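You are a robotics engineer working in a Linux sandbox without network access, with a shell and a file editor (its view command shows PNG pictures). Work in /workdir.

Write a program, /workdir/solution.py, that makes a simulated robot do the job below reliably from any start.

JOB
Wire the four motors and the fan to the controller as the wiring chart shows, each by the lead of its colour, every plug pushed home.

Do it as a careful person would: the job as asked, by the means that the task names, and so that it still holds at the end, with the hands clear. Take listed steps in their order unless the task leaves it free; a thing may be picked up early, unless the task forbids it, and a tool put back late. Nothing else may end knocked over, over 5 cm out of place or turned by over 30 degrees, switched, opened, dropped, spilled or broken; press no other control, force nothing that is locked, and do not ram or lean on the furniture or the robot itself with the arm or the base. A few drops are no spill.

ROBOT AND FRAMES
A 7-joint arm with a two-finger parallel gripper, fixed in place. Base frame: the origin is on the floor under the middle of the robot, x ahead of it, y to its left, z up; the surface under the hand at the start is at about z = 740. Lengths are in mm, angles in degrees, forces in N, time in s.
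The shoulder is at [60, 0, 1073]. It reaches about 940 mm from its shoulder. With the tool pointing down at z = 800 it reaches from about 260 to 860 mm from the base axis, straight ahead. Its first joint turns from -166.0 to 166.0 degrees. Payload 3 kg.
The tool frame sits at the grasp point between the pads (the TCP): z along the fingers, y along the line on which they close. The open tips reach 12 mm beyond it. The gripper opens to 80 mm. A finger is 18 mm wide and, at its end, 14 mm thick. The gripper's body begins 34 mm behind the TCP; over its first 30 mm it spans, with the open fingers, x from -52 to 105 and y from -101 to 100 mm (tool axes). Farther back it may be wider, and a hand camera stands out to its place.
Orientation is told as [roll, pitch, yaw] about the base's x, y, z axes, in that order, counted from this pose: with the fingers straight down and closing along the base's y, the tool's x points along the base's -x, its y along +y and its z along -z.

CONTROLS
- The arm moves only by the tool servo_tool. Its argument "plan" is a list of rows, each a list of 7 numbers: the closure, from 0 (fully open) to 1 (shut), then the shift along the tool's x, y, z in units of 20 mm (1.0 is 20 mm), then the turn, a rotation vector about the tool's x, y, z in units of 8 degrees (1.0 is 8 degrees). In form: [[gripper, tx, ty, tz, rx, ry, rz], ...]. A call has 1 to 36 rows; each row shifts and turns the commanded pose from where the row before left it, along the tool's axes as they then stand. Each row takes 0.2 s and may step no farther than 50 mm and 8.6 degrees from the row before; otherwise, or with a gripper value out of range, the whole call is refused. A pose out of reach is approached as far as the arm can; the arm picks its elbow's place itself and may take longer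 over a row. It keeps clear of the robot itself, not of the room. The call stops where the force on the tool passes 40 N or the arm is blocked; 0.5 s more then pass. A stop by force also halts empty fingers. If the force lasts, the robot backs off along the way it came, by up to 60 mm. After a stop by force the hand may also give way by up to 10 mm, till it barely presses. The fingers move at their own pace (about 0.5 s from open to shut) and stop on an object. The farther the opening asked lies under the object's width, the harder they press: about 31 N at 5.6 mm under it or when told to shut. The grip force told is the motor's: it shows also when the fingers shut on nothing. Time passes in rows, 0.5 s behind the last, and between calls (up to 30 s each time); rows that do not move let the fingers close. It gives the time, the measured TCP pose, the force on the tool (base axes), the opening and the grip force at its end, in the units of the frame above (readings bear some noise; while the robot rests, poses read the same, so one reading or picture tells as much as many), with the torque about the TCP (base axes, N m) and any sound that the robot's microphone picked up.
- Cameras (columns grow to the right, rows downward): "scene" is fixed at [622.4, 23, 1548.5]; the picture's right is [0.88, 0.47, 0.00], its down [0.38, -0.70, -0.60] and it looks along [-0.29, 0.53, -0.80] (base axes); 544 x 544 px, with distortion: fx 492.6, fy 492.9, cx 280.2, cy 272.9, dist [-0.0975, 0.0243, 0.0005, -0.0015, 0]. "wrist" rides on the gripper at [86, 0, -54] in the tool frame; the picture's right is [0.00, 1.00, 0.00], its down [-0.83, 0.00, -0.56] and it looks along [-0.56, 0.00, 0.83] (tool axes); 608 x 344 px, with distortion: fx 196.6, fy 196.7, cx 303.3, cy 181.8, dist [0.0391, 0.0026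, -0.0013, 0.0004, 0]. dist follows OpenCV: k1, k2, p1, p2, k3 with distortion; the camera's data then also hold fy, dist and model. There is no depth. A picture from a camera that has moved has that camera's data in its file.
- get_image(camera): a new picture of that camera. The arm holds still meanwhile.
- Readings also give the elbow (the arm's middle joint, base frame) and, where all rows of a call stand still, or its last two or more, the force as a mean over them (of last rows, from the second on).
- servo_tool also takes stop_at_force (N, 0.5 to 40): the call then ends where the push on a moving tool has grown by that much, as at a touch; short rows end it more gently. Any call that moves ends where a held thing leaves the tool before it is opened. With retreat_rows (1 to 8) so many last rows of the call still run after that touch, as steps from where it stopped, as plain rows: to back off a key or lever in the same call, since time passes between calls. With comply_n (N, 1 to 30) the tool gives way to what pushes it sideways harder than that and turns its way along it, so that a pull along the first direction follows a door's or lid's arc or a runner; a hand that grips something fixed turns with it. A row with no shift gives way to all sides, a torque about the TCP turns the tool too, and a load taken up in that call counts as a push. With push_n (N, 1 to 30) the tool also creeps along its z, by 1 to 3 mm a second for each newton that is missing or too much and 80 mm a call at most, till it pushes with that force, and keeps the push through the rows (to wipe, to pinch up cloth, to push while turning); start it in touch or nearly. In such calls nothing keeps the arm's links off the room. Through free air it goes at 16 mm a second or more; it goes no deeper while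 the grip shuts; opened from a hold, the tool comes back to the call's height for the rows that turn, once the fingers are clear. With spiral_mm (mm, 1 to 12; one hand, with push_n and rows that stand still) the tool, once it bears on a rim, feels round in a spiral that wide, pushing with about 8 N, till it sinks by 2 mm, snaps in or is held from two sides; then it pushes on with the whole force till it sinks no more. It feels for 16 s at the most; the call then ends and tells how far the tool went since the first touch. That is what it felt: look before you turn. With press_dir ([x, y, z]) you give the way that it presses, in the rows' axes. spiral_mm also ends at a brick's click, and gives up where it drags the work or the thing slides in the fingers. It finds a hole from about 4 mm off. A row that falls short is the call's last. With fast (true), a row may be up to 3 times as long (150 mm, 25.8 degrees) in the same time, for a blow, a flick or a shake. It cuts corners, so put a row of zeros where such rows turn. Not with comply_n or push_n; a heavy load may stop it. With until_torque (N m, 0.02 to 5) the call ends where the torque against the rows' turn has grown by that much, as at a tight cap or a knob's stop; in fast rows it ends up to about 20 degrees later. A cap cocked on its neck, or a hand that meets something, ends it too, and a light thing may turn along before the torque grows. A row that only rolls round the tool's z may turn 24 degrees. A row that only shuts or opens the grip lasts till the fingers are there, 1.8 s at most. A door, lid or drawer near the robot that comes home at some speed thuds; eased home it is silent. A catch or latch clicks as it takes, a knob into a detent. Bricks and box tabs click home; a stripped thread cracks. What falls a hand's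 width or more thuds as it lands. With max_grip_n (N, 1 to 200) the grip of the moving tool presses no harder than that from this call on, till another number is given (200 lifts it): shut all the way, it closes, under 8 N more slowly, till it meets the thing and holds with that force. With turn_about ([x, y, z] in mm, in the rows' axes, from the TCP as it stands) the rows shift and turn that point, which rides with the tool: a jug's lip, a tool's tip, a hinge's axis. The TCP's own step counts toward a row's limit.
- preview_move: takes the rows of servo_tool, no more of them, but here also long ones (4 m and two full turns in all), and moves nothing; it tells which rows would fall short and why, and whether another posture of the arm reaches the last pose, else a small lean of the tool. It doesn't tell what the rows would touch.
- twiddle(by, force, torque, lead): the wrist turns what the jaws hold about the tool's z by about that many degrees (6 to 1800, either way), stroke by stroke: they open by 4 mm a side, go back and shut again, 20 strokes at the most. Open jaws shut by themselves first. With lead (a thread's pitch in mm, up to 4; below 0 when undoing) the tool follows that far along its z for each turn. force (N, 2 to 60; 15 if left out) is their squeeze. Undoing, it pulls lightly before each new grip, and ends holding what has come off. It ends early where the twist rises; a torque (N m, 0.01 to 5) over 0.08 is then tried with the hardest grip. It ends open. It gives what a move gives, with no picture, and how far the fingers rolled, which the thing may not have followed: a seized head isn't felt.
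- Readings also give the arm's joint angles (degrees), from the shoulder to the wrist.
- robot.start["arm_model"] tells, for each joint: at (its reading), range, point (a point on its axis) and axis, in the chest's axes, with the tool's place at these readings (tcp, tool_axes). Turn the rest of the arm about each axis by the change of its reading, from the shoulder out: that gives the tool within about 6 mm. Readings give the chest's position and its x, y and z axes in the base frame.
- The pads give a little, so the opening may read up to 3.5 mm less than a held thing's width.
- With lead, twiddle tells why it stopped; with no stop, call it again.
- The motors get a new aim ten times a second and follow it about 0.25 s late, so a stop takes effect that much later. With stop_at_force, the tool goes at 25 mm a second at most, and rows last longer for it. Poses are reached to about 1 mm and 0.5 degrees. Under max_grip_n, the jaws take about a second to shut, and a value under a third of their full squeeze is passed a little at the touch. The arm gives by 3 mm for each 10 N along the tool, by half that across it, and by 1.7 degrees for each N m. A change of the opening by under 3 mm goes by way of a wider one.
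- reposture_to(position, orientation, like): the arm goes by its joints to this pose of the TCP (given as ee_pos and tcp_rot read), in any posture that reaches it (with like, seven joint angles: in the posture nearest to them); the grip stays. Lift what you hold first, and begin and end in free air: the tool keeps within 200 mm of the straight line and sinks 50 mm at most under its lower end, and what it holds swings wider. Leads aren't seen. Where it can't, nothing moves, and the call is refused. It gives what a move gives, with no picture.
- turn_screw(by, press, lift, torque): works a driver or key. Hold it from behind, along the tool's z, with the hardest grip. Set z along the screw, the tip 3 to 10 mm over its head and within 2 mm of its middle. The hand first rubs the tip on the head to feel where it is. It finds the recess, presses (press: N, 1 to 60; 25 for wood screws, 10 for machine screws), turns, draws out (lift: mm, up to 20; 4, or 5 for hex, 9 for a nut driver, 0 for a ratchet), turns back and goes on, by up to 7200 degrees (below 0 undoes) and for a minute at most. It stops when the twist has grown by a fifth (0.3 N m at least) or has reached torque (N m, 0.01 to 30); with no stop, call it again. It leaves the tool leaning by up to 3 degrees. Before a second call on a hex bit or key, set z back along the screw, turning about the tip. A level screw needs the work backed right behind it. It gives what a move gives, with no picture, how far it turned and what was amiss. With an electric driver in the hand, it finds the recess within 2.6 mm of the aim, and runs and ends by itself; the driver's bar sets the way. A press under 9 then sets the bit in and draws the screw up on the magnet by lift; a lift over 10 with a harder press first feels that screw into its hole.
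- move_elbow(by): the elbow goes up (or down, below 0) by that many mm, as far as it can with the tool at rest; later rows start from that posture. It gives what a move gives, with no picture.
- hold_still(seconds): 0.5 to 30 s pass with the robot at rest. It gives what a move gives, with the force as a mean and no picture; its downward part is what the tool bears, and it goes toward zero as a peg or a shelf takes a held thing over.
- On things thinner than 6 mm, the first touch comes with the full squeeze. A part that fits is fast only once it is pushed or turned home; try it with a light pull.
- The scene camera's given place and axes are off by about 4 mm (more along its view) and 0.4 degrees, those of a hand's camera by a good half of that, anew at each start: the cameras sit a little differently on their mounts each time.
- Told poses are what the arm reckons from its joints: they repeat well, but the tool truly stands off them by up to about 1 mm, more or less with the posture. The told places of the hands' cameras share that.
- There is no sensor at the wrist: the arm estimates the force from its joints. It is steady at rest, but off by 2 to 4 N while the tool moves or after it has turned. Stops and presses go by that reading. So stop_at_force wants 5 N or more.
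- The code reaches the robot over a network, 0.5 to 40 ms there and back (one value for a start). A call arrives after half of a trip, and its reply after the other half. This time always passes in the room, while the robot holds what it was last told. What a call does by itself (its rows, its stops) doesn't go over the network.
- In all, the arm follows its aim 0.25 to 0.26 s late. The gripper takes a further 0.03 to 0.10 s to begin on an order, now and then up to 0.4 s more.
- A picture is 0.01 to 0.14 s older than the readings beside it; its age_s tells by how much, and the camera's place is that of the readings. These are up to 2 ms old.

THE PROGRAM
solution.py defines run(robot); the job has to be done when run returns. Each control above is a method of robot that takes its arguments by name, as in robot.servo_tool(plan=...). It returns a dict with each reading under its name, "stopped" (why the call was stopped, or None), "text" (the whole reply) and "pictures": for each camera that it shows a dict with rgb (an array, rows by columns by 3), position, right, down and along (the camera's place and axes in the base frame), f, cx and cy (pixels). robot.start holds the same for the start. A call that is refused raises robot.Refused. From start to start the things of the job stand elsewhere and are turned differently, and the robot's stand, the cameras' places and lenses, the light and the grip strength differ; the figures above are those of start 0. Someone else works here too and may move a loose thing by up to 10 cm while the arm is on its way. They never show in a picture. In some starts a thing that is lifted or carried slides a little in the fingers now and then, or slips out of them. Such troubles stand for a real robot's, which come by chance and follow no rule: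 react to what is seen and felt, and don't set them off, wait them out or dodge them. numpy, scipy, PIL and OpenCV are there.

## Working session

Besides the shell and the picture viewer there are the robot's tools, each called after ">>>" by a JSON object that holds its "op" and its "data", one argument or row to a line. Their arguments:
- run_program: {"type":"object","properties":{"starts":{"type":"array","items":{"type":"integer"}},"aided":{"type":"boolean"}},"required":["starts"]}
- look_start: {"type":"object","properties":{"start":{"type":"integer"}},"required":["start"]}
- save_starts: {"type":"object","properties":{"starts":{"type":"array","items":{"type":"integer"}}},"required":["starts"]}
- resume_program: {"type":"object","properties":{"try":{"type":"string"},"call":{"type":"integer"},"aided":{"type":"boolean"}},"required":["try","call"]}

Start 0 reads:
clock: 0.0
ee_pos: [103.3, 490.8, 1079.6]
tcp_rot: [-0.1, 0.0, 0.0]
contact_force: [0.0, 0.0, 0.0]
torque: [0.0, 0.0, 0.0]
opening: 80.0
grip_force: 0.0
joint angles: [71.4, -9.9, 13.0, 128.3, 2.5, 61.5, 83.0]
elbow: [50.0, 30.2, 1397.9]
chest position: [0.0, -0.0, 1072.9]
chest axes: [[1.0, 0.0, 0.0], [0.0, 1.0, 0.0], [0.0, 0.0, 1.0]]
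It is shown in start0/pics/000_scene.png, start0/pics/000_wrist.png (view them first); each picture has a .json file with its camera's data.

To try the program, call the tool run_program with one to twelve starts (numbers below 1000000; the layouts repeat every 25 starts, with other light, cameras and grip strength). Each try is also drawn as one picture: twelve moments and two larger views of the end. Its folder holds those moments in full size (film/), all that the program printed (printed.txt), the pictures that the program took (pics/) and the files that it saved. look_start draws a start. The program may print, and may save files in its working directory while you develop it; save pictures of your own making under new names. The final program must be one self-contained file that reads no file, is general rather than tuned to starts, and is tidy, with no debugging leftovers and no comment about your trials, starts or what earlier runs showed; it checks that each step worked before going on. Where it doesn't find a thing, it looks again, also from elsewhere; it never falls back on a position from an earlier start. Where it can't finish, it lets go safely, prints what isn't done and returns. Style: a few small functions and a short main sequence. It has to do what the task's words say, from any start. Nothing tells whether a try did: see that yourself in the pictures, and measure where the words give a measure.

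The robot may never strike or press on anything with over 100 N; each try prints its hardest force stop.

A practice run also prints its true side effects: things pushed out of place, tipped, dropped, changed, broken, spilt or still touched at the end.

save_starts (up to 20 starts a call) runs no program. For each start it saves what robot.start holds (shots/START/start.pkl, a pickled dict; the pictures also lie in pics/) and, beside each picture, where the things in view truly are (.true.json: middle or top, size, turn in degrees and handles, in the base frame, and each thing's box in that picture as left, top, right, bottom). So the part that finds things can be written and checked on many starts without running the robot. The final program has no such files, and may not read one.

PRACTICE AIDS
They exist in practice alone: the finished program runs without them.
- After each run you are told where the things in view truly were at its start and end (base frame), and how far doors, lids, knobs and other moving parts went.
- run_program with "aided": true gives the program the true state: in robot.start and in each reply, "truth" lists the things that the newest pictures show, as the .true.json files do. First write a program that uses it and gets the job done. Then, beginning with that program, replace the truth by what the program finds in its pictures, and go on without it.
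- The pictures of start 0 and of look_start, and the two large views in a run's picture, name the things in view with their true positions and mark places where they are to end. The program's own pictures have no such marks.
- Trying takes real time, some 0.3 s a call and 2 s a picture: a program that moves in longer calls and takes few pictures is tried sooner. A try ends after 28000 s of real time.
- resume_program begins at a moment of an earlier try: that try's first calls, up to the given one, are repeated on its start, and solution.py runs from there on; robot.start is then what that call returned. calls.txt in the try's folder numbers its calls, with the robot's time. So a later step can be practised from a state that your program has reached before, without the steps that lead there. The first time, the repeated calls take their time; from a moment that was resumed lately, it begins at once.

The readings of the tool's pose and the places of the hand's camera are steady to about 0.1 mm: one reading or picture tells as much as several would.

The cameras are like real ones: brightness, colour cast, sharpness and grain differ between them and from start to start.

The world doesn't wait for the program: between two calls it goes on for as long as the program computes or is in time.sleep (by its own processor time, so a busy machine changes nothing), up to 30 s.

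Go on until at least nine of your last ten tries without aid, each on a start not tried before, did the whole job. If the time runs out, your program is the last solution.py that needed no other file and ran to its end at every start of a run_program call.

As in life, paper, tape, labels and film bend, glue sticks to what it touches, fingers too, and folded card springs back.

```bash
cd /workdir; ls -laR . | head -50; cat start0/pics/*.json; nproc; free -g
```

```text
.:
total 16
drwxr-xr-x  4 agent agent 4096 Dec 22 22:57 .
drwxr-xr-x 22 root  root  4096 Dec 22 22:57 ..
drwxr-xr-x  2 agent agent 4096 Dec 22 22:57 pics
drwxr-xr-x  3 agent agent 4096 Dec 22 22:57 start0

./pics:
total 8
drwxr-xr-x 2 agent agent 4096 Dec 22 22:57 .
drwxr-xr-x 4 agent agent 4096 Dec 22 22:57 ..

./start0:
total 12
drwxr-xr-x 3 agent agent 4096 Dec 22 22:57 .
drwxr-xr-x 4 agent agent 4096 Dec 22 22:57 ..
drwxr-xr-x 2 agent agent 4096 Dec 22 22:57 pics

./start0/pics:
total 828
drwxr-xr-x 2 agent agent   4096 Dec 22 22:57 .
drwxr-xr-x 3 agent agent   4096 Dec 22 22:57 ..
-rw-r--r-- 1 agent agent    272 Jan  1  1970 000_scene.json
-rw-r--r-- 1 agent agent 510175 Jan  1  1970 000_scene.png
-rw-r--r-- 1 agent agent    272 Jan  1  1970 000_wrist.json
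-rw-r--r-- 1 agent agent 316571 Jan  1  1970 000_wrist.png
{"position": [622.4, 23.0, 1548.5], "right": [0.881, 0.4732, 0.0], "down": [0.3772, -0.7024, -0.6036], "along": [-0.2856, 0.5318, -0.7973], "f": 492.6, "cx": 280.2, "cy": 272.9, "fy": 492.9, "dist": [-0.0975, 0.0243, 0.0005, -0.0015, 0], "model": "radial", "age_s": 0.099}{"position": [17.5, 490.6, 1134.8], "right": [-0.0004, 1.0, -0.0015], "down": [0.8262, 0.0012, 0.5633], "along": [0.5633, -0.0009, -0.8262], "f": 196.6, "cx": 303.3, "cy": 181.8, "fy": 196.7, "dist": [0.0391, 0.0026, -0.0013, 0.0004, 0], "model": "radial", "age_s": 0.044}2
               total        used        free      shared  buff/cache   available
Mem:               3           0           3           0           0           3
Swap:              0           0           0
```

View /workdir/start0/pics/000_scene.png

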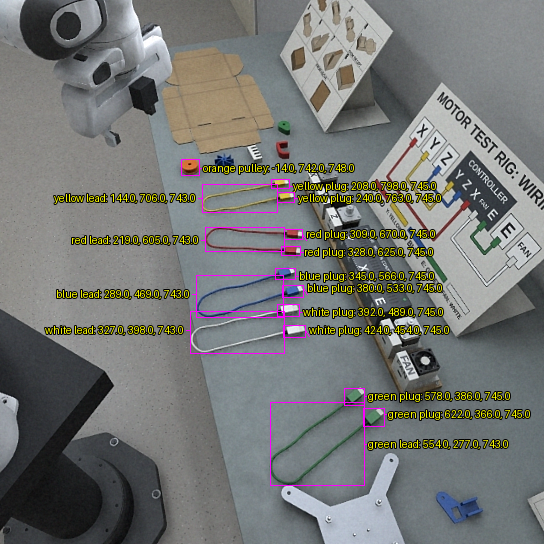

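View /workdir/start0/pics/000_wrist.png

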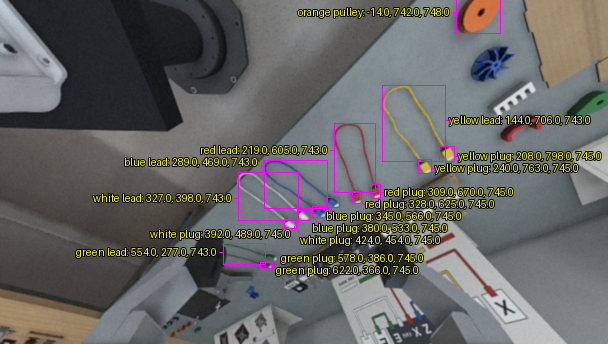

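>>> {"op": "save_starts", "data": {
  "starts": [0,1,2,3,4,5,6,7,8,9,10,11,12,13,14,15,16,17,18,19]
}}

```text
shots/0: start.pkl, pics/000_scene.true.json, pics/000_wrist.true.json
shots/1: start.pkl, pics/000_scene.true.json, pics/000_wrist.true.json
shots/2: start.pkl, pics/000_scene.true.json, pics/000_wrist.true.json
shots/3: start.pkl, pics/000_scene.true.json, pics/000_wrist.true.json
shots/4: start.pkl, pics/000_scene.true.json, pics/000_wrist.true.json
shots/5: start.pkl, pics/000_scene.true.json, pics/000_wrist.true.json
shots/6: start.pkl, pics/000_scene.true.json, pics/000_wrist.true.json
shots/7: start.pkl, pics/000_scene.true.json, pics/000_wrist.true.json
shots/8: start.pkl, pics/000_scene.true.json, pics/000_wrist.true.json
shots/9: start.pkl, pics/000_scene.true.json, pics/000_wrist.true.json
shots/10: start.pkl, pics/000_scene.true.json, pics/000_wrist.true.json
shots/11: start.pkl, pics/000_scene.true.json, pics/000_wrist.true.json
shots/12: start.pkl, pics/000_scene.true.json, pics/000_wrist.true.json
shots/13: start.pkl, pics/000_scene.true.json, pics/000_wrist.true.json
shots/14: start.pkl, pics/000_scene.true.json, pics/000_wrist.true.json
shots/15: start.pkl, pics/000_scene.true.json, pics/000_wrist.true.json
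shots/16: start.pkl, pics/000_scene.true.json, pics/000_wrist.true.json
shots/17: start.pkl, pics/000_scene.true.json, pics/000_wrist.true.json
shots/18: start.pkl, pics/000_scene.true.json, pics/000_wrist.true.json
shots/19: start.pkl, pics/000_scene.true.json, pics/000_wrist.true.json
```

```bash
cd /workdir; ls -R shots | head -30; python3 -c "
import pickle
d=pickle.load(open('shots/0/start.pkl','rb'))
for k,v in d.items():
    if k!='pictures': print(k,v)
print({k:{a:(b if a!='rgb' else b.shape) for a,b in v.items()} for k,v in d['pictures'].items()})
"; cat shots/0/pics/*scene.true.json; python3 -V; pip list 2>/dev/null
```

```text
shots:
0
1
10
11
12
13
14
15
16
17
18
19
2
3
4
5
6
7
8
9

shots/0:
pics
start.pkl

shots/0/pics:
000_scene.json
000_scene.png
000_scene.true.json
stopped None
text clock: 0.0
ee_pos: [103.3, 490.8, 1079.6]
tcp_rot: [-0.1, 0.0, 0.0]
contact_force: [0.0, 0.0, 0.0]
torque: [0.0, 0.0, 0.0]
opening: 80.0
grip_force: 0.0
joint angles: [71.4, -9.9, 13.0, 128.3, 2.5, 61.5, 83.0]
elbow: [50.0, 30.2, 1397.9]
chest position: [0.0, -0.0, 1072.9]
chest axes: [[1.0, 0.0, 0.0], [0.0, 1.0, 0.0], [0.0, 0.0, 1.0]]
clock 0.0
ee_pos [103.3, 490.8, 1079.6]
tcp_rot [-0.1, 0.0, 0.0]
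contact_force [0.0, 0.0, 0.0]
torque [0.0, 0.0, 0.0]
opening 80.0
grip_force 0.0
joint angles [71.4, -9.9, 13.0, 128.3, 2.5, 61.5, 83.0]
elbow [50.0, 30.2, 1397.9]
chest position [0.0, -0.0, 1072.9]
chest axes [[1.0, 0.0, 0.0], [0.0, 1.0, 0.0], [0.0, 0.0, 1.0]]
arm_model {'at': [71.37, -9.88, 13.03, 128.26, 2.5, 61.5, 83.0], 'range': [[-164.0, 164.0], [-99.0, 99.0], [-164.0, 164.0], [6.0, 174.0], [-164.0, 164.0], [-33.0, 179.0], [-209.0, 119.0]], 'point': [[60.0, 0.0, 0.0], [60.0, 0.0, 0.0], [42.7, -51.4, 311.3], [50.3, 29.6, 325.1], [92.6, 403.8, 213.6], [92.6, 403.8, 213.6], [103.3, 491.0, 106.5]], 'axis': [[0.0, 0.0, 1.0], [-0.9476, 0.3194, 0.0], [-0.0548, -0.1626, 0.9852], [-0.9942, 0.1007, -0.0387], [0.1069, 0.8714, -0.4787], [-0.9926, 0.1215, -0.0005], [0.0002, -0.0019, -1.0]], 'slides': [False, False, False, False, False, False, False], 'tcp': [103.3, 490.8, 6.5], 'tool_axes': [[-1.0, -0.0004, -0.0002], [-0.0004, 1.0, -0.0019], [0.0002, -0.0019, -1.0]]}
{'scene': {'position': array([ 622.4,   23. , 1548.5]), 'right': array([0.881 , 0.4732, 0.    ]), 'down': array([ 0.3772, -0.7024, -0.6036]), 'along': array([-0.2856,  0.5318, -0.7973]), 'f': 492.6, 'cx': 280.2, 'cy': 272.9, 'fy': 492.9, 'dist': array([-0.0975,  0.0243,  0.0005, -0.0015,  0.    ]), 'model': 'radial', 'age_s': 0.099, 'rgb': (544, 544, 3)}, 'wrist': {'position': array([  17.5,  490.6, 1134.8]), 'right': array([-4.0e-04,  1.0e+00, -1.5e-03]), 'down': array([0.8262, 0.0012, 0.5633]), 'along': array([ 0.5633, -0.0009, -0.8262]), 'f': 196.6, 'cx': 303.3, 'cy': 181.8, 'fy': 196.7, 'dist': array([ 0.0391,  0.0026, -0.0013,  0.0004,  0.    ]), 'model': 'radial', 'age_s': 0.044, 'rgb': (344, 608, 3)}}
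{"time_s": 0.0, "things": [{"name": "red lead", "centre": [219.0, 605.0, 743.0], "corners": [[160.0, 559.0, 742.0], [311.0, 618.0, 745.0], [292.0, 662.0, 745.0], [148.0, 598.0, 742.0]], "top_z": 746.0, "box": [205, 227, 284, 251]}, {"name": "red plug", "centre": [309.0, 670.0, 745.0], "size": [16.0, 11.0, 41.0], "yaw": -67.0, "tilt": 90, "foot_top_z": [740.0, 751.0], "box": [284, 229, 302, 239]}, {"name": "red plug", "centre": [328.0, 625.0, 745.0], "size": [16.0, 11.0, 41.0], "yaw": -67.0, "tilt": 90, "foot_top_z": [740.0, 751.0], "box": [281, 246, 300, 255]}, {"name": "yellow lead", "centre": [144.0, 706.0, 743.0], "corners": [[79.0, 671.0, 742.0], [100.0, 642.0, 742.0], [226.0, 750.0, 745.0], [194.0, 785.0, 745.0]], "top_z": 746.0, "box": [202, 184, 277, 212]}, {"name": "yellow plug", "centre": [208.0, 798.0, 745.0], "size": [16.0, 11.0, 41.0], "yaw": -47.0, "tilt": 90, "foot_top_z": [740.0, 751.0], "box": [271, 179, 289, 188]}, {"name": "yellow plug", "centre": [240.0, 763.0, 745.0], "size": [16.0, 11.0, 41.0], "yaw": -47.0, "tilt": 90, "foot_top_z": [740.0, 751.0], "box": [277, 192, 294, 202]}, {"name": "blue lead", "centre": [289.0, 469.0, 743.0], "corners": [[230.0, 430.0, 742.0], [255.0, 403.0, 742.0], [367.0, 519.0, 745.0], [332.0, 552.0, 745.0]], "top_z": 746.0, "box": [196, 275, 283, 317]}, {"name": "blue plug", "centre": [345.0, 566.0, 745.0], "size": [16.0, 11.0, 41.0], "yaw": -43.0, "tilt": 90, "foot_top_z": [740.0, 751.0], "box": [275, 268, 295, 279]}, {"name": "blue plug", "centre": [380.0, 533.0, 745.0], "size": [16.0, 11.0, 41.0], "yaw": -43.0, "tilt": 90, "foot_top_z": [740.0, 751.0], "box": [282, 285, 303, 297]}, {"name": "green lead", "centre": [554.0, 277.0, 743.0], "corners": [[508.0, 216.0, 742.0], [542.0, 203.0, 742.0], [614.0, 349.0, 745.0], [570.0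, 369.0, 745.0]], "top_z": 746.0, "box": [270, 402, 364, 485]}, {"name": "green plug", "centre": [578.0, 386.0, 745.0], "size": [16.0, 11.0, 41.0], "yaw": -25.0, "tilt": 90, "foot_top_z": [740.0, 751.0], "box": [344, 388, 364, 405]}, {"name": "green plug", "centre": [622.0, 366.0, 745.0], "size": [16.0, 11.0, 41.0], "yaw": -25.0, "tilt": 90, "foot_top_z": [740.0, 751.0], "box": [363, 408, 384, 426]}, {"name": "white lead", "centre": [327.0, 398.0, 743.0], "corners": [[287.0, 334.0, 742.0], [410.0, 441.0, 745.0], [378.0, 476.0, 745.0], [261.0, 364.0, 742.0]], "top_z": 746.0, "box": [190, 311, 284, 353]}, {"name": "white plug", "centre": [392.0, 489.0, 745.0], "size": [16.0, 11.0, 41.0], "yaw": -48.0, "tilt": 90, "foot_top_z": [740.0, 751.0], "box": [277, 304, 299, 316]}, {"name": "white plug", "centre": [424.0, 454.0, 745.0], "size": [16.0, 11.0, 41.0], "yaw": -48.0, "tilt": 90, "foot_top_z": [740.0, 751.0], "box": [283, 325, 305, 337]}, {"name": "orange pulley", "centre": [-14.0, 742.0, 748.0], "size": [42.0, 40.0, 17.0], "yaw": -45.0, "tilt": 0, "foot_top_z": [740.0, 757.0], "box": [181, 159, 199, 175]}]}Python 3.13.15
```

>>> {"op": "save_starts", "data": {
  "starts": [20,21,22,23,24,25,26,27,50,51]
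}}

```text
shots/20: start.pkl, pics/000_scene.true.json, pics/000_wrist.true.json
shots/21: start.pkl, pics/000_scene.true.json, pics/000_wrist.true.json
shots/22: start.pkl, pics/000_scene.true.json, pics/000_wrist.true.json
shots/23: start.pkl, pics/000_scene.true.json, pics/000_wrist.true.json
shots/24: start.pkl, pics/000_scene.true.json, pics/000_wrist.true.json
shots/25: start.pkl, pics/000_scene.true.json, pics/000_wrist.true.json
shots/26: start.pkl, pics/000_scene.true.json, pics/000_wrist.true.json
shots/27: start.pkl, pics/000_scene.true.json, pics/000_wrist.true.json
shots/50: start.pkl, pics/000_scene.true.json, pics/000_wrist.true.json
shots/51: start.pkl, pics/000_scene.true.json, pics/000_wrist.true.json
```

```bash
cd /workdir; mkdir -p tmp; python3 -c "
import pickle, numpy as np, cv2
from PIL import Image
for g in range(0,24,6):
    ims=[]
    for s in range(g,g+6):
        try: d=pickle.load(open(f'shots/{s}/start.pkl','rb'))
        except: ims.append(np.zeros((544,544,3),'uint8')); continue
        ims.append(d['pictures']['scene']['rgb'])
    Image.fromarray(np.vstack([np.hstack(ims[:3]),np.hstack(ims[3:])])).save(f'tmp/m{g}.png')
d=pickle.load(open('shots/0/start.pkl','rb'))
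Image.fromarray(d['pictures']['scene']['rgb'][60:420,250:544]).resize((294*4,360*4),Image.LANCZOS).save('tmp/z0.png')
import scipy; print(np.__version__, scipy.__version__, cv2.__version__)
"; which gcc g++ cc; python3 -c "import torch"; python3 -c "import sklearn"; python3 -c "import matplotlib"; python3 -c "import numba"
```

```text
2.3.5 1.16.1 4.12.0which: no gcc in (/usr/local/sbin:/usr/local/bin:/usr/sbin:/usr/bin:/sbin:/bin)
which: no g++ in (/usr/local/sbin:/usr/local/bin:/usr/sbin:/usr/bin:/sbin:/bin)
which: no cc in (/usr/local/sbin:/usr/local/bin:/usr/sbin:/usr/bin:/sbin:/bin)
Traceback (most recent call last):
  File "<string>", line 1, in <module>
    import torch
ModuleNotFoundError: No module named 'torch'
Traceback (most recent call last):
  File "<string>", line 1, in <module>
    import sklearn
ModuleNotFoundError: No module named 'sklearn'
Traceback (most recent call last):
  File "<string>", line 1, in <module>
    import matplotlib
ModuleNotFoundError: No module named 'matplotlib'
Traceback (most recent call last):
  File "<string>", line 1, in <module>
    import numba
ModuleNotFoundError: No module named 'numba'
```

View /workdir/tmp/z0.png

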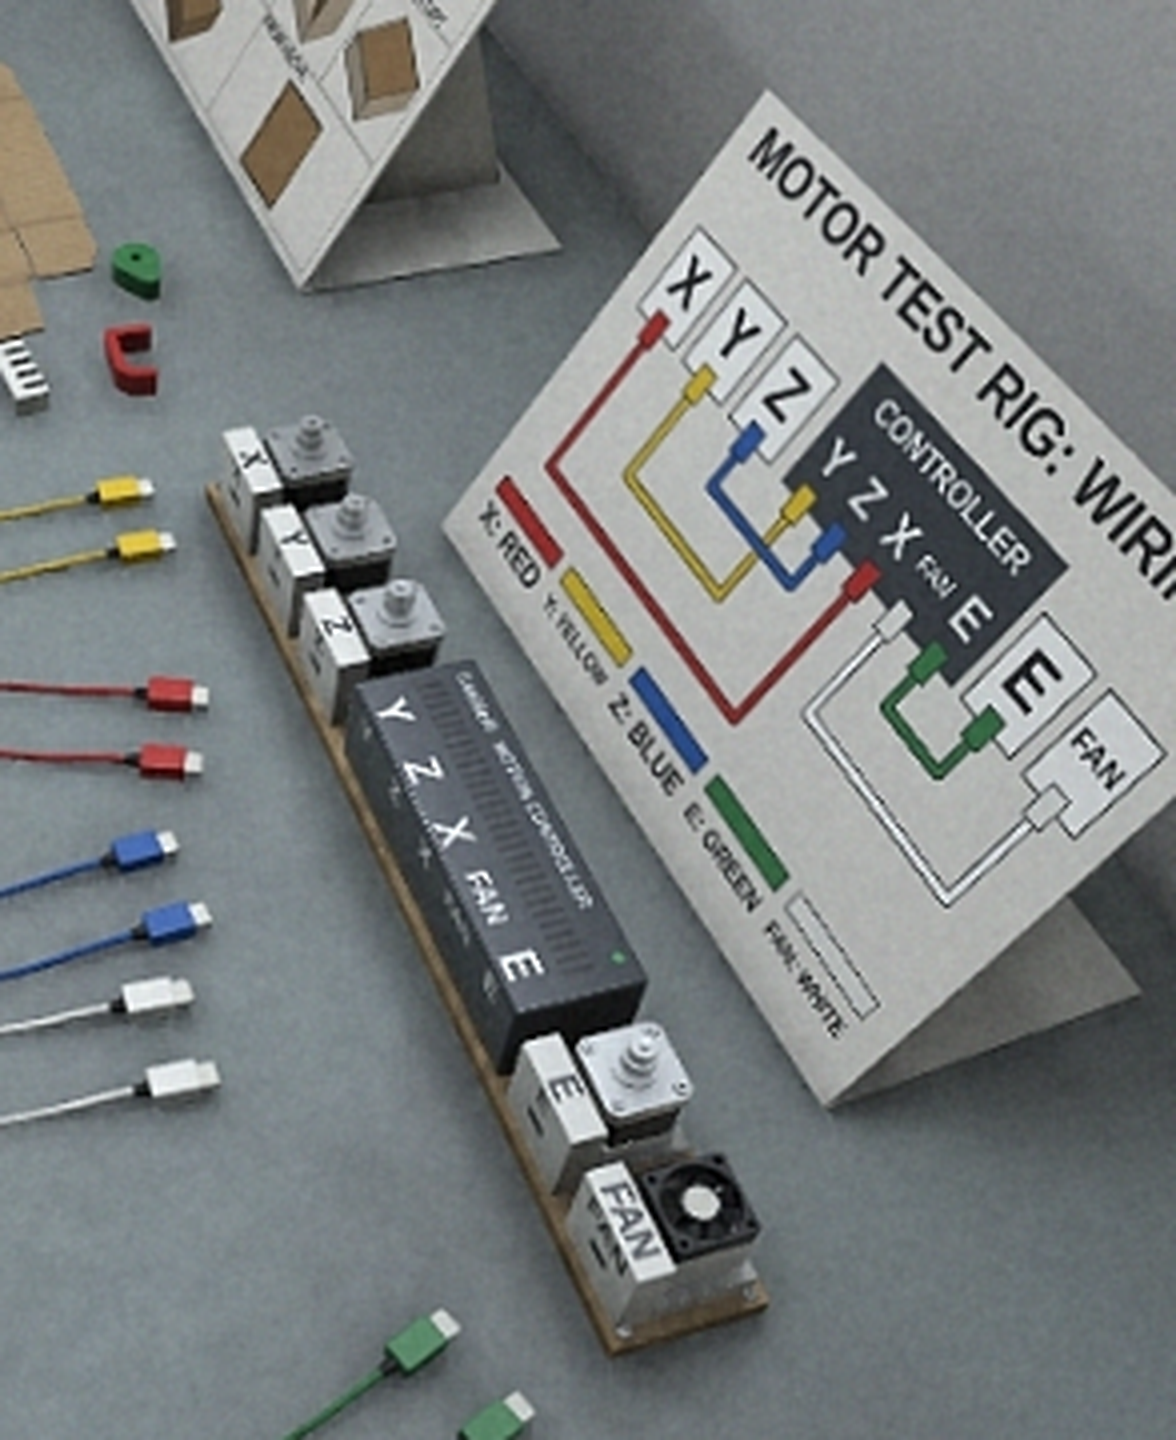

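View /workdir/tmp/m0.png

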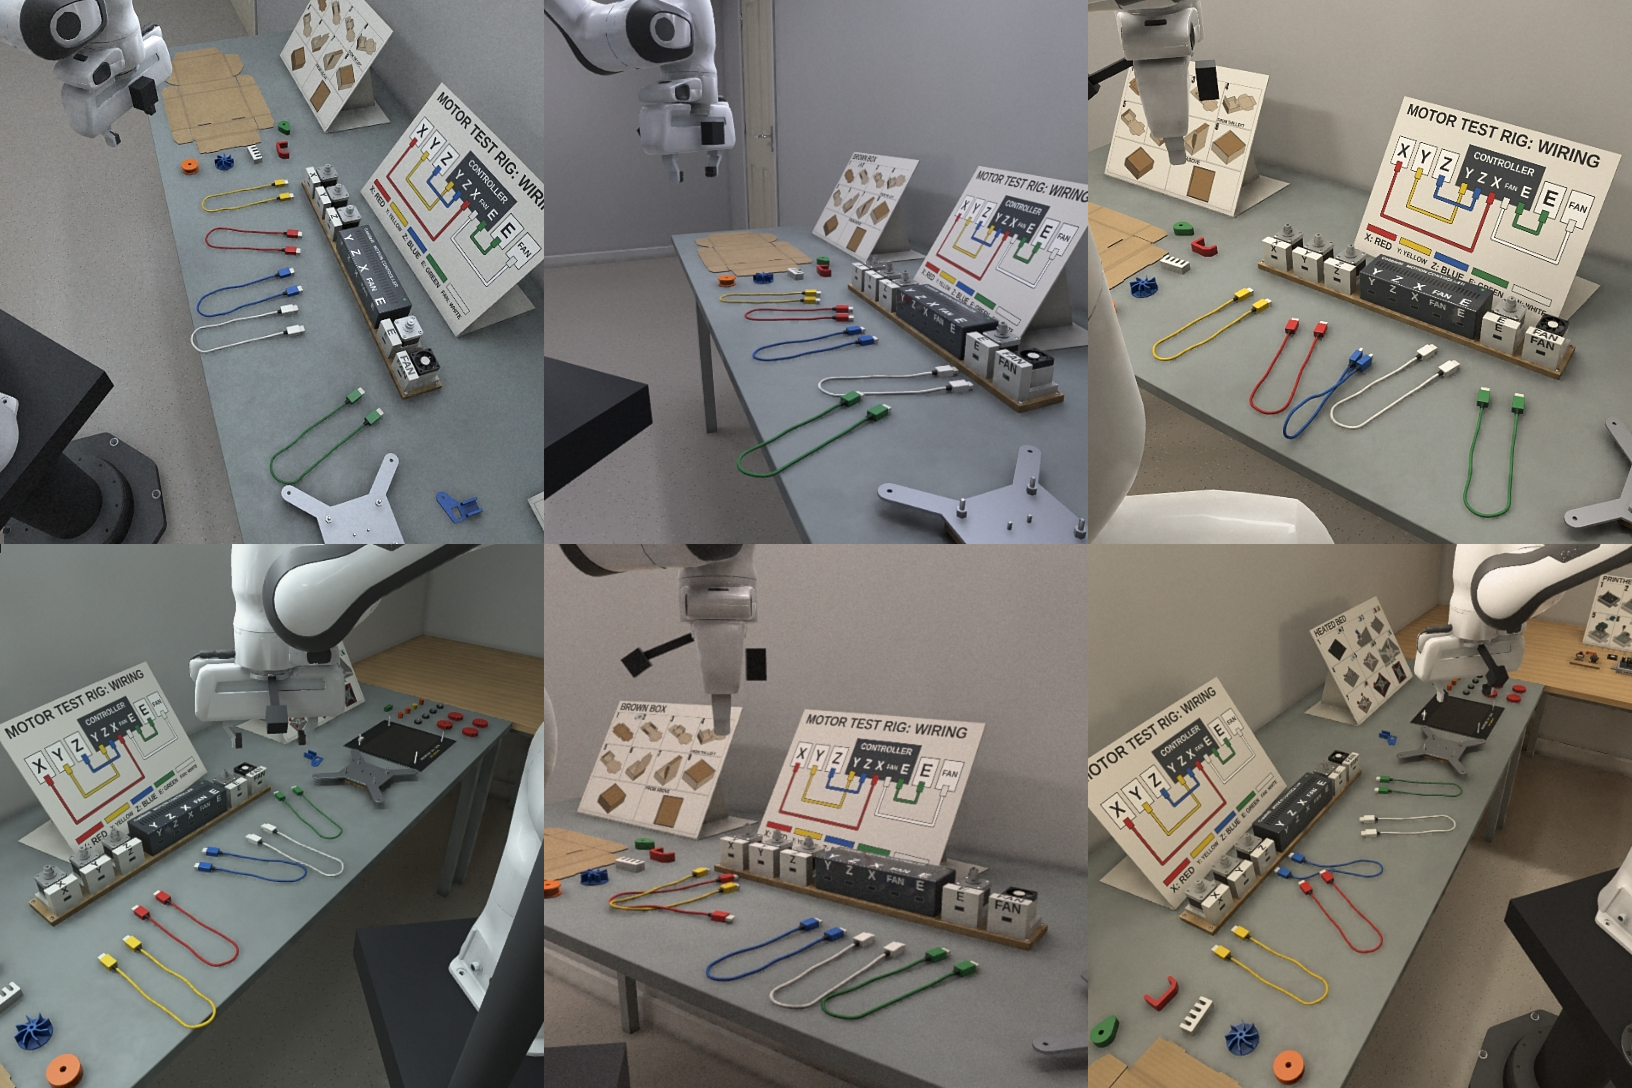

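```bash
cd /workdir; python3 -c "
import pickle, numpy as np, cv2, json
from PIL import Image
L=list(range(28))+[50,51]
for g in range(0,30,6):
    ims=[]
    for s in L[g:g+6]:
        d=pickle.load(open(f'shots/{s}/start.pkl','rb'))
        ims.append(d['pictures']['scene']['rgb'])
    Image.fromarray(np.vstack([np.hstack(ims[:3]),np.hstack(ims[3:])])).save(f'tmp/m{g}.png')
for s in L:
    d=pickle.load(open(f'shots/{s}/start.pkl','rb'))
    w=d['pictures']['wrist']; c=d['pictures']['scene']
    print(s,d['ee_pos'],d['tcp_rot'],d['chest position'],d['arm_model']['point'][0],d['joint angles'],'| w',w['rgb'].shape,w['f'],np.round(w['position']-d['ee_pos']),w['along'].round(2),'| s',c['rgb'].shape,c['f'],c['position'])
"
```

```text
0 [103.3, 490.8, 1079.6] [-0.1, 0.0, 0.0] [0.0, -0.0, 1072.9] [60.0, 0.0, 0.0] [71.4, -9.9, 13.0, 128.3, 2.5, 61.5, 83.0] | w (344, 608, 3) 196.6 [-86.  -0.  55.] [ 0.56 -0.   -0.83] | s (544, 544, 3) 492.6 [ 622.4   23.  1548.5]
1 [112.5, 420.1, 1022.9] [0.1, 0.0, 0.1] [0.1, -0.1, 1073.0] [60.0, 0.0, 0.0] [75.3, -18.2, 7.4, 145.7, 2.9, 52.3, 80.5] | w (344, 608, 3) 196.6 [-86.  -1.  56.] [ 0.56  0.   -0.83] | s (544, 544, 3) 529.1 [ 673.7 -290.3 1100.9]
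2 [101.4, 540.3, 1111.7] [0.2, 0.1, 0.0] [-0.1, -0.1, 1073.1] [60.0, 0.0, 0.0] [83.9, -2.7, 1.7, 115.7, 0.2, 66.8, 85.5] | w (344, 608, 3) 196.6 [-87.  -1.  55.] [ 0.56  0.   -0.83] | s (544, 544, 3) 643.3 [ 162.9 -190.  1382.7]
3 [244.5, 347.1, 1052.4] [-0.1, 0.0, 0.0] [0.1, -0.2, 1073.1] [60.0, 0.0, 0.0] [60.9, -25.9, 1.0, 148.0, 0.5, 58.0, 61.6] | w (344, 608, 3) 196.6 [-85.   0.  55.] [ 0.56  0.   -0.83] | s (544, 544, 3) 504.4 [-396.8  403.6 1350.8]
4 [269.8, 397.4, 1038.9] [-0.1, 0.0, -0.1] [0.1, 0.0, 1073.1] [60.0, 0.0, 0.0] [61.4, -14.6, 0.8, 139.7, 0.2, 54.9, 62.1] | w (344, 608, 3) 196.6 [-86.  -0.  56.] [ 0.56 -0.   -0.83] | s (544, 544, 3) 662.1 [ 260.5 -380.8 1105. ]
5 [410.1, 227.2, 1053.2] [-0.1, 0.0, 0.2] [-0.1, -0.2, 1072.9] [60.0, 0.0, 0.0] [32.7, -21.4, 0.3, 143.9, 0.1, 57.5, 32.7] | w (344, 608, 3) 196.6 [-86.  -0.  56.] [ 0.56  0.   -0.83] | s (544, 544, 3) 476.1 [-309.7  662.6 1422.5]
6 [-100.3, 474.2, 1090.2] [0.0, -0.1, -0.1] [-0.0, -0.1, 1073.2] [60.0, 0.0, 0.0] [52.7, -14.8, 52.6, 125.4, 12.9, 64.4, 98.7] | w (344, 608, 3) 196.6 [-86.   0.  55.] [ 0.56 -0.   -0.83] | s (544, 544, 3) 501.9 [ 207.9  -21.  1638.5]
7 [39.6, 400.7, 1023.4] [0.0, 0.0, 0.0] [-0.1, 0.0, 1073.0] [60.0, 0.0, 0.0] [65.2, -24.7, 27.3, 149.0, 13.6, 54.1, 82.2] | w (344, 608, 3) 196.6 [-85.   0.  55.] [ 0.56  0.   -0.83] | s (544, 544, 3) 662.1 [ 608.4 -415.5 1564.6]
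8 [-13.9, 514.2, 1117.0] [0.0, 0.0, 0.0] [-0.0, 0.1, 1073.2] [60.0, 0.0, 0.0] [27.0, -17.4, 65.4, 118.8, 16.9, 69.5, 85.2] | w (344, 608, 3) 196.6 [-85.   0.  55.] [ 0.56 -0.   -0.83] | s (544, 544, 3) 449.1 [ 775.9 -133.1 1355.4]
9 [173.9, 392.7, 1051.5] [0.0, 0.0, 0.0] [-0.1, 0.0, 1073.0] [60.0, 0.0, 0.0] [72.8, -22.9, 1.0, 145.5, 0.5, 57.4, 73.4] | w (344, 608, 3) 196.6 [-85.   0.  56.] [ 0.56 -0.   -0.83] | s (544, 544, 3) 512.8 [ 640.5 -185.4 1066.1]
10 [11.0, 523.7, 1043.7] [0.0, 0.0, 0.1] [0.0, -0.0, 1073.0] [60.0, 0.0, 0.0] [82.9, -2.0, 12.3, 125.1, 0.5, 56.9, 94.9] | w (344, 608, 3) 196.6 [-85.  -0.  55.] [ 0.56  0.   -0.83] | s (544, 544, 3) 472.7 [ 319.  -232.  1383.8]
11 [32.6, 441.7, 1039.8] [0.1, 0.0, -0.2] [0.1, -0.1, 1073.0] [60.0, 0.0, 0.0] [61.2, -18.7, 31.2, 140.7, 11.5, 55.8, 84.7] | w (344, 608, 3) 196.6 [-86.   0.  55.] [ 0.56  0.   -0.83] | s (544, 544, 3) 541.3 [ 413.6   15.9 1565.1]
12 [130.5, 415.5, 1026.6] [0.0, 0.1, -0.1] [-0.1, -0.0, 1073.0] [60.0, 0.0, 0.0] [78.7, -18.6, 1.6, 145.6, 0.7, 53.1, 79.9] | w (344, 608, 3) 196.6 [-85.   0.  55.] [ 0.56 -0.   -0.83] | s (544, 544, 3) 662.1 [ -64.3  386.  2063.4]
13 [462.6, 130.7, 1054.0] [0.0, 0.0, 0.0] [0.1, -0.1, 1072.9] [60.0, 0.0, 0.0] [17.5, -20.4, 0.5, 142.9, 0.3, 57.6, 17.8] | w (344, 608, 3) 196.6 [-85.  -0.  56.] [ 0.56  0.   -0.83] | s (544, 544, 3) 576.5 [ 768.9 -297.3 1205.5]
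14 [376.4, 150.3, 1032.9] [0.0, -0.1, 0.0] [0.0, 0.0, 1072.9] [60.0, 0.0, 0.0] [24.3, -33.2, 1.1, 156.7, 0.7, 56.4, 24.8] | w (344, 608, 3) 196.6 [-86.  -0.  55.] [ 0.57  0.   -0.82] | s (544, 544, 3) 450.9 [-370.1  395.7 1421.8]
15 [476.4, 90.7, 1032.9] [0.0, 0.0, 0.0] [-0.1, -0.0, 1073.0] [60.0, 0.0, 0.0] [12.2, -18.3, 0.1, 144.3, 0.0, 54.0, 12.3] | w (344, 608, 3) 196.6 [-86.   0.  55.] [ 0.56 -0.   -0.83] | s (544, 544, 3) 502.3 [-252.5  594.6 1463.3]
16 [349.3, 437.1, 1060.8] [0.0, -0.2, 0.2] [0.0, -0.1, 1072.9] [60.0, 0.0, 0.0] [56.3, -3.4, 0.2, 124.2, -0.2, 59.1, 56.4] | w (344, 608, 3) 196.6 [-86.  -1.  55.] [ 0.57  0.   -0.82] | s (544, 544, 3) 662.1 [-600.7  529.9 1596.8]
17 [279.5, 484.7, 1118.2] [-0.1, 0.0, 0.1] [0.0, -0.1, 1073.1] [60.0, 0.0, 0.0] [63.9, -4.5, 1.7, 116.7, 0.1, 67.8, 65.5] | w (344, 608, 3) 196.6 [-85.  -0.  55.] [ 0.56  0.   -0.83] | s (544, 544, 3) 476.4 [-200.7  631.3 1639. ]
18 [400.3, 274.2, 1108.1] [0.0, 0.0, 0.0] [-0.0, 0.0, 1073.0] [60.0, 0.0, 0.0] [36.5, -20.8, 2.2, 135.0, 0.9, 65.8, 38.2] | w (344, 608, 3) 196.6 [-86.  -0.  56.] [ 0.56  0.   -0.83] | s (544, 544, 3) 662.1 [-497.4  590.5 1745.6]
19 [388.7, 358.6, 1111.6] [0.1, 0.0, -0.1] [-0.1, -0.0, 1073.1] [60.0, 0.0, 0.0] [46.0, -12.2, 1.4, 126.2, 0.4, 66.0, 47.3] | w (344, 608, 3) 196.6 [-86.   0.  55.] [ 0.56 -0.   -0.83] | s (544, 544, 3) 448.1 [-290.1  584.9 1561.3]
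20 [111.9, 510.5, 1019.2] [0.1, 0.0, 0.0] [0.0, 0.1, 1073.0] [60.0, 0.0, 0.0] [82.3, -2.4, 1.9, 129.6, 0.2, 52.8, 84.1] | w (344, 608, 3) 196.6 [-85.   0.  55.] [ 0.56  0.   -0.83] | s (544, 544, 3) 448.9 [ 317.  -134.4 1508.3]
21 [110.2, 427.6, 1033.4] [0.0, 0.0, -0.1] [0.1, -0.0, 1073.0] [60.0, 0.0, 0.0] [76.1, -17.7, 6.9, 143.5, 2.6, 54.1, 81.3] | w (344, 608, 3) 196.6 [-85.   0.  56.] [ 0.56  0.   -0.83] | s (544, 544, 3) 470.4 [ 600.4  -36.  1581. ]
22 [392.1, 121.0, 1038.2] [-0.1, 0.0, 0.1] [0.1, 0.0, 1072.9] [60.0, 0.0, 0.0] [25.4, -33.0, -5.3, 155.5, -3.5, 57.4, 22.8] | w (344, 608, 3) 196.6 [-86.  -0.  56.] [ 0.56  0.   -0.83] | s (544, 544, 3) 504.7 [-141.6  682.3 1605.6]
23 [296.2, 444.4, 1014.3] [0.0, 0.0, 0.0] [0.1, -0.1, 1073.0] [60.0, 0.0, 0.0] [60.7, -3.6, 1.3, 131.8, 0.1, 51.8, 61.9] | w (344, 608, 3) 196.6 [-85.  -0.  55.] [ 0.56 -0.   -0.83] | s (544, 544, 3) 662.1 [ 670.6 -463.6 1583.7]
24 [396.5, 279.3, 1055.1] [0.0, 0.0, 0.1] [-0.1, 0.0, 1073.2] [60.0, 0.0, 0.0] [37.7, -18.0, 1.9, 140.5, 0.7, 57.5, 39.0] | w (344, 608, 3) 196.6 [-86.  -0.  55.] [ 0.56  0.   -0.83] | s (544, 544, 3) 476.1 [-331.   498.7 1407.2]
25 [418.1, 246.1, 1102.6] [0.0, 0.0, 0.0] [0.0, 0.1, 1073.1] [60.0, 0.0, 0.0] [32.3, -21.0, 2.0, 136.1, 0.8, 64.9, 33.8] | w (344, 608, 3) 196.6 [-86.   1.  55.] [ 0.56  0.   -0.83] | s (544, 544, 3) 473.8 [ 713.2   64.2 1533.4]
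26 [409.9, 187.0, 1070.3] [0.0, 0.0, 0.0] [-0.1, 0.1, 1073.1] [60.0, 0.0, 0.0] [28.2, -26.4, -0.1, 145.6, 0.0, 60.8, 28.2] | w (344, 608, 3) 196.6 [-86.   0.  55.] [ 0.56  0.   -0.83] | s (544, 544, 3) 460.4 [-125.5  707.9 1586.9]
27 [203.3, 477.8, 1094.9] [0.0, 0.0, 0.0] [-0.2, -0.1, 1073.0] [60.0, 0.0, 0.0] [73.0, -9.3, 0.2, 125.7, 0.0, 63.7, 73.3] | w (344, 608, 3) 196.6 [-86.   0.  56.] [ 0.56  0.   -0.83] | s (544, 544, 3) 505.2 [ 514.   -49.9 1514.2]
50 [302.6, 471.1, 1095.1] [0.0, -0.1, 0.1] [0.1, -0.2, 1073.0] [60.0, 0.0, 0.0] [60.7, -4.1, 2.0, 119.7, 0.1, 64.3, 62.6] | w (344, 608, 3) 196.6 [-86.   0.  55.] [ 0.56  0.   -0.83] | s (544, 544, 3) 467.8 [-242.7  531.4 1514.7]
51 [367.4, 317.0, 1110.4] [0.0, 0.0, 0.0] [0.1, 0.2, 1073.1] [60.0, 0.0, 0.0] [45.6, -20.1, 0.3, 134.1, 0.1, 66.0, 45.8] | w (344, 608, 3) 196.6 [-86.   0.  55.] [ 0.56 -0.   -0.83] | s (544, 544, 3) 454.4 [-167.1  642.8 1577.1]
```

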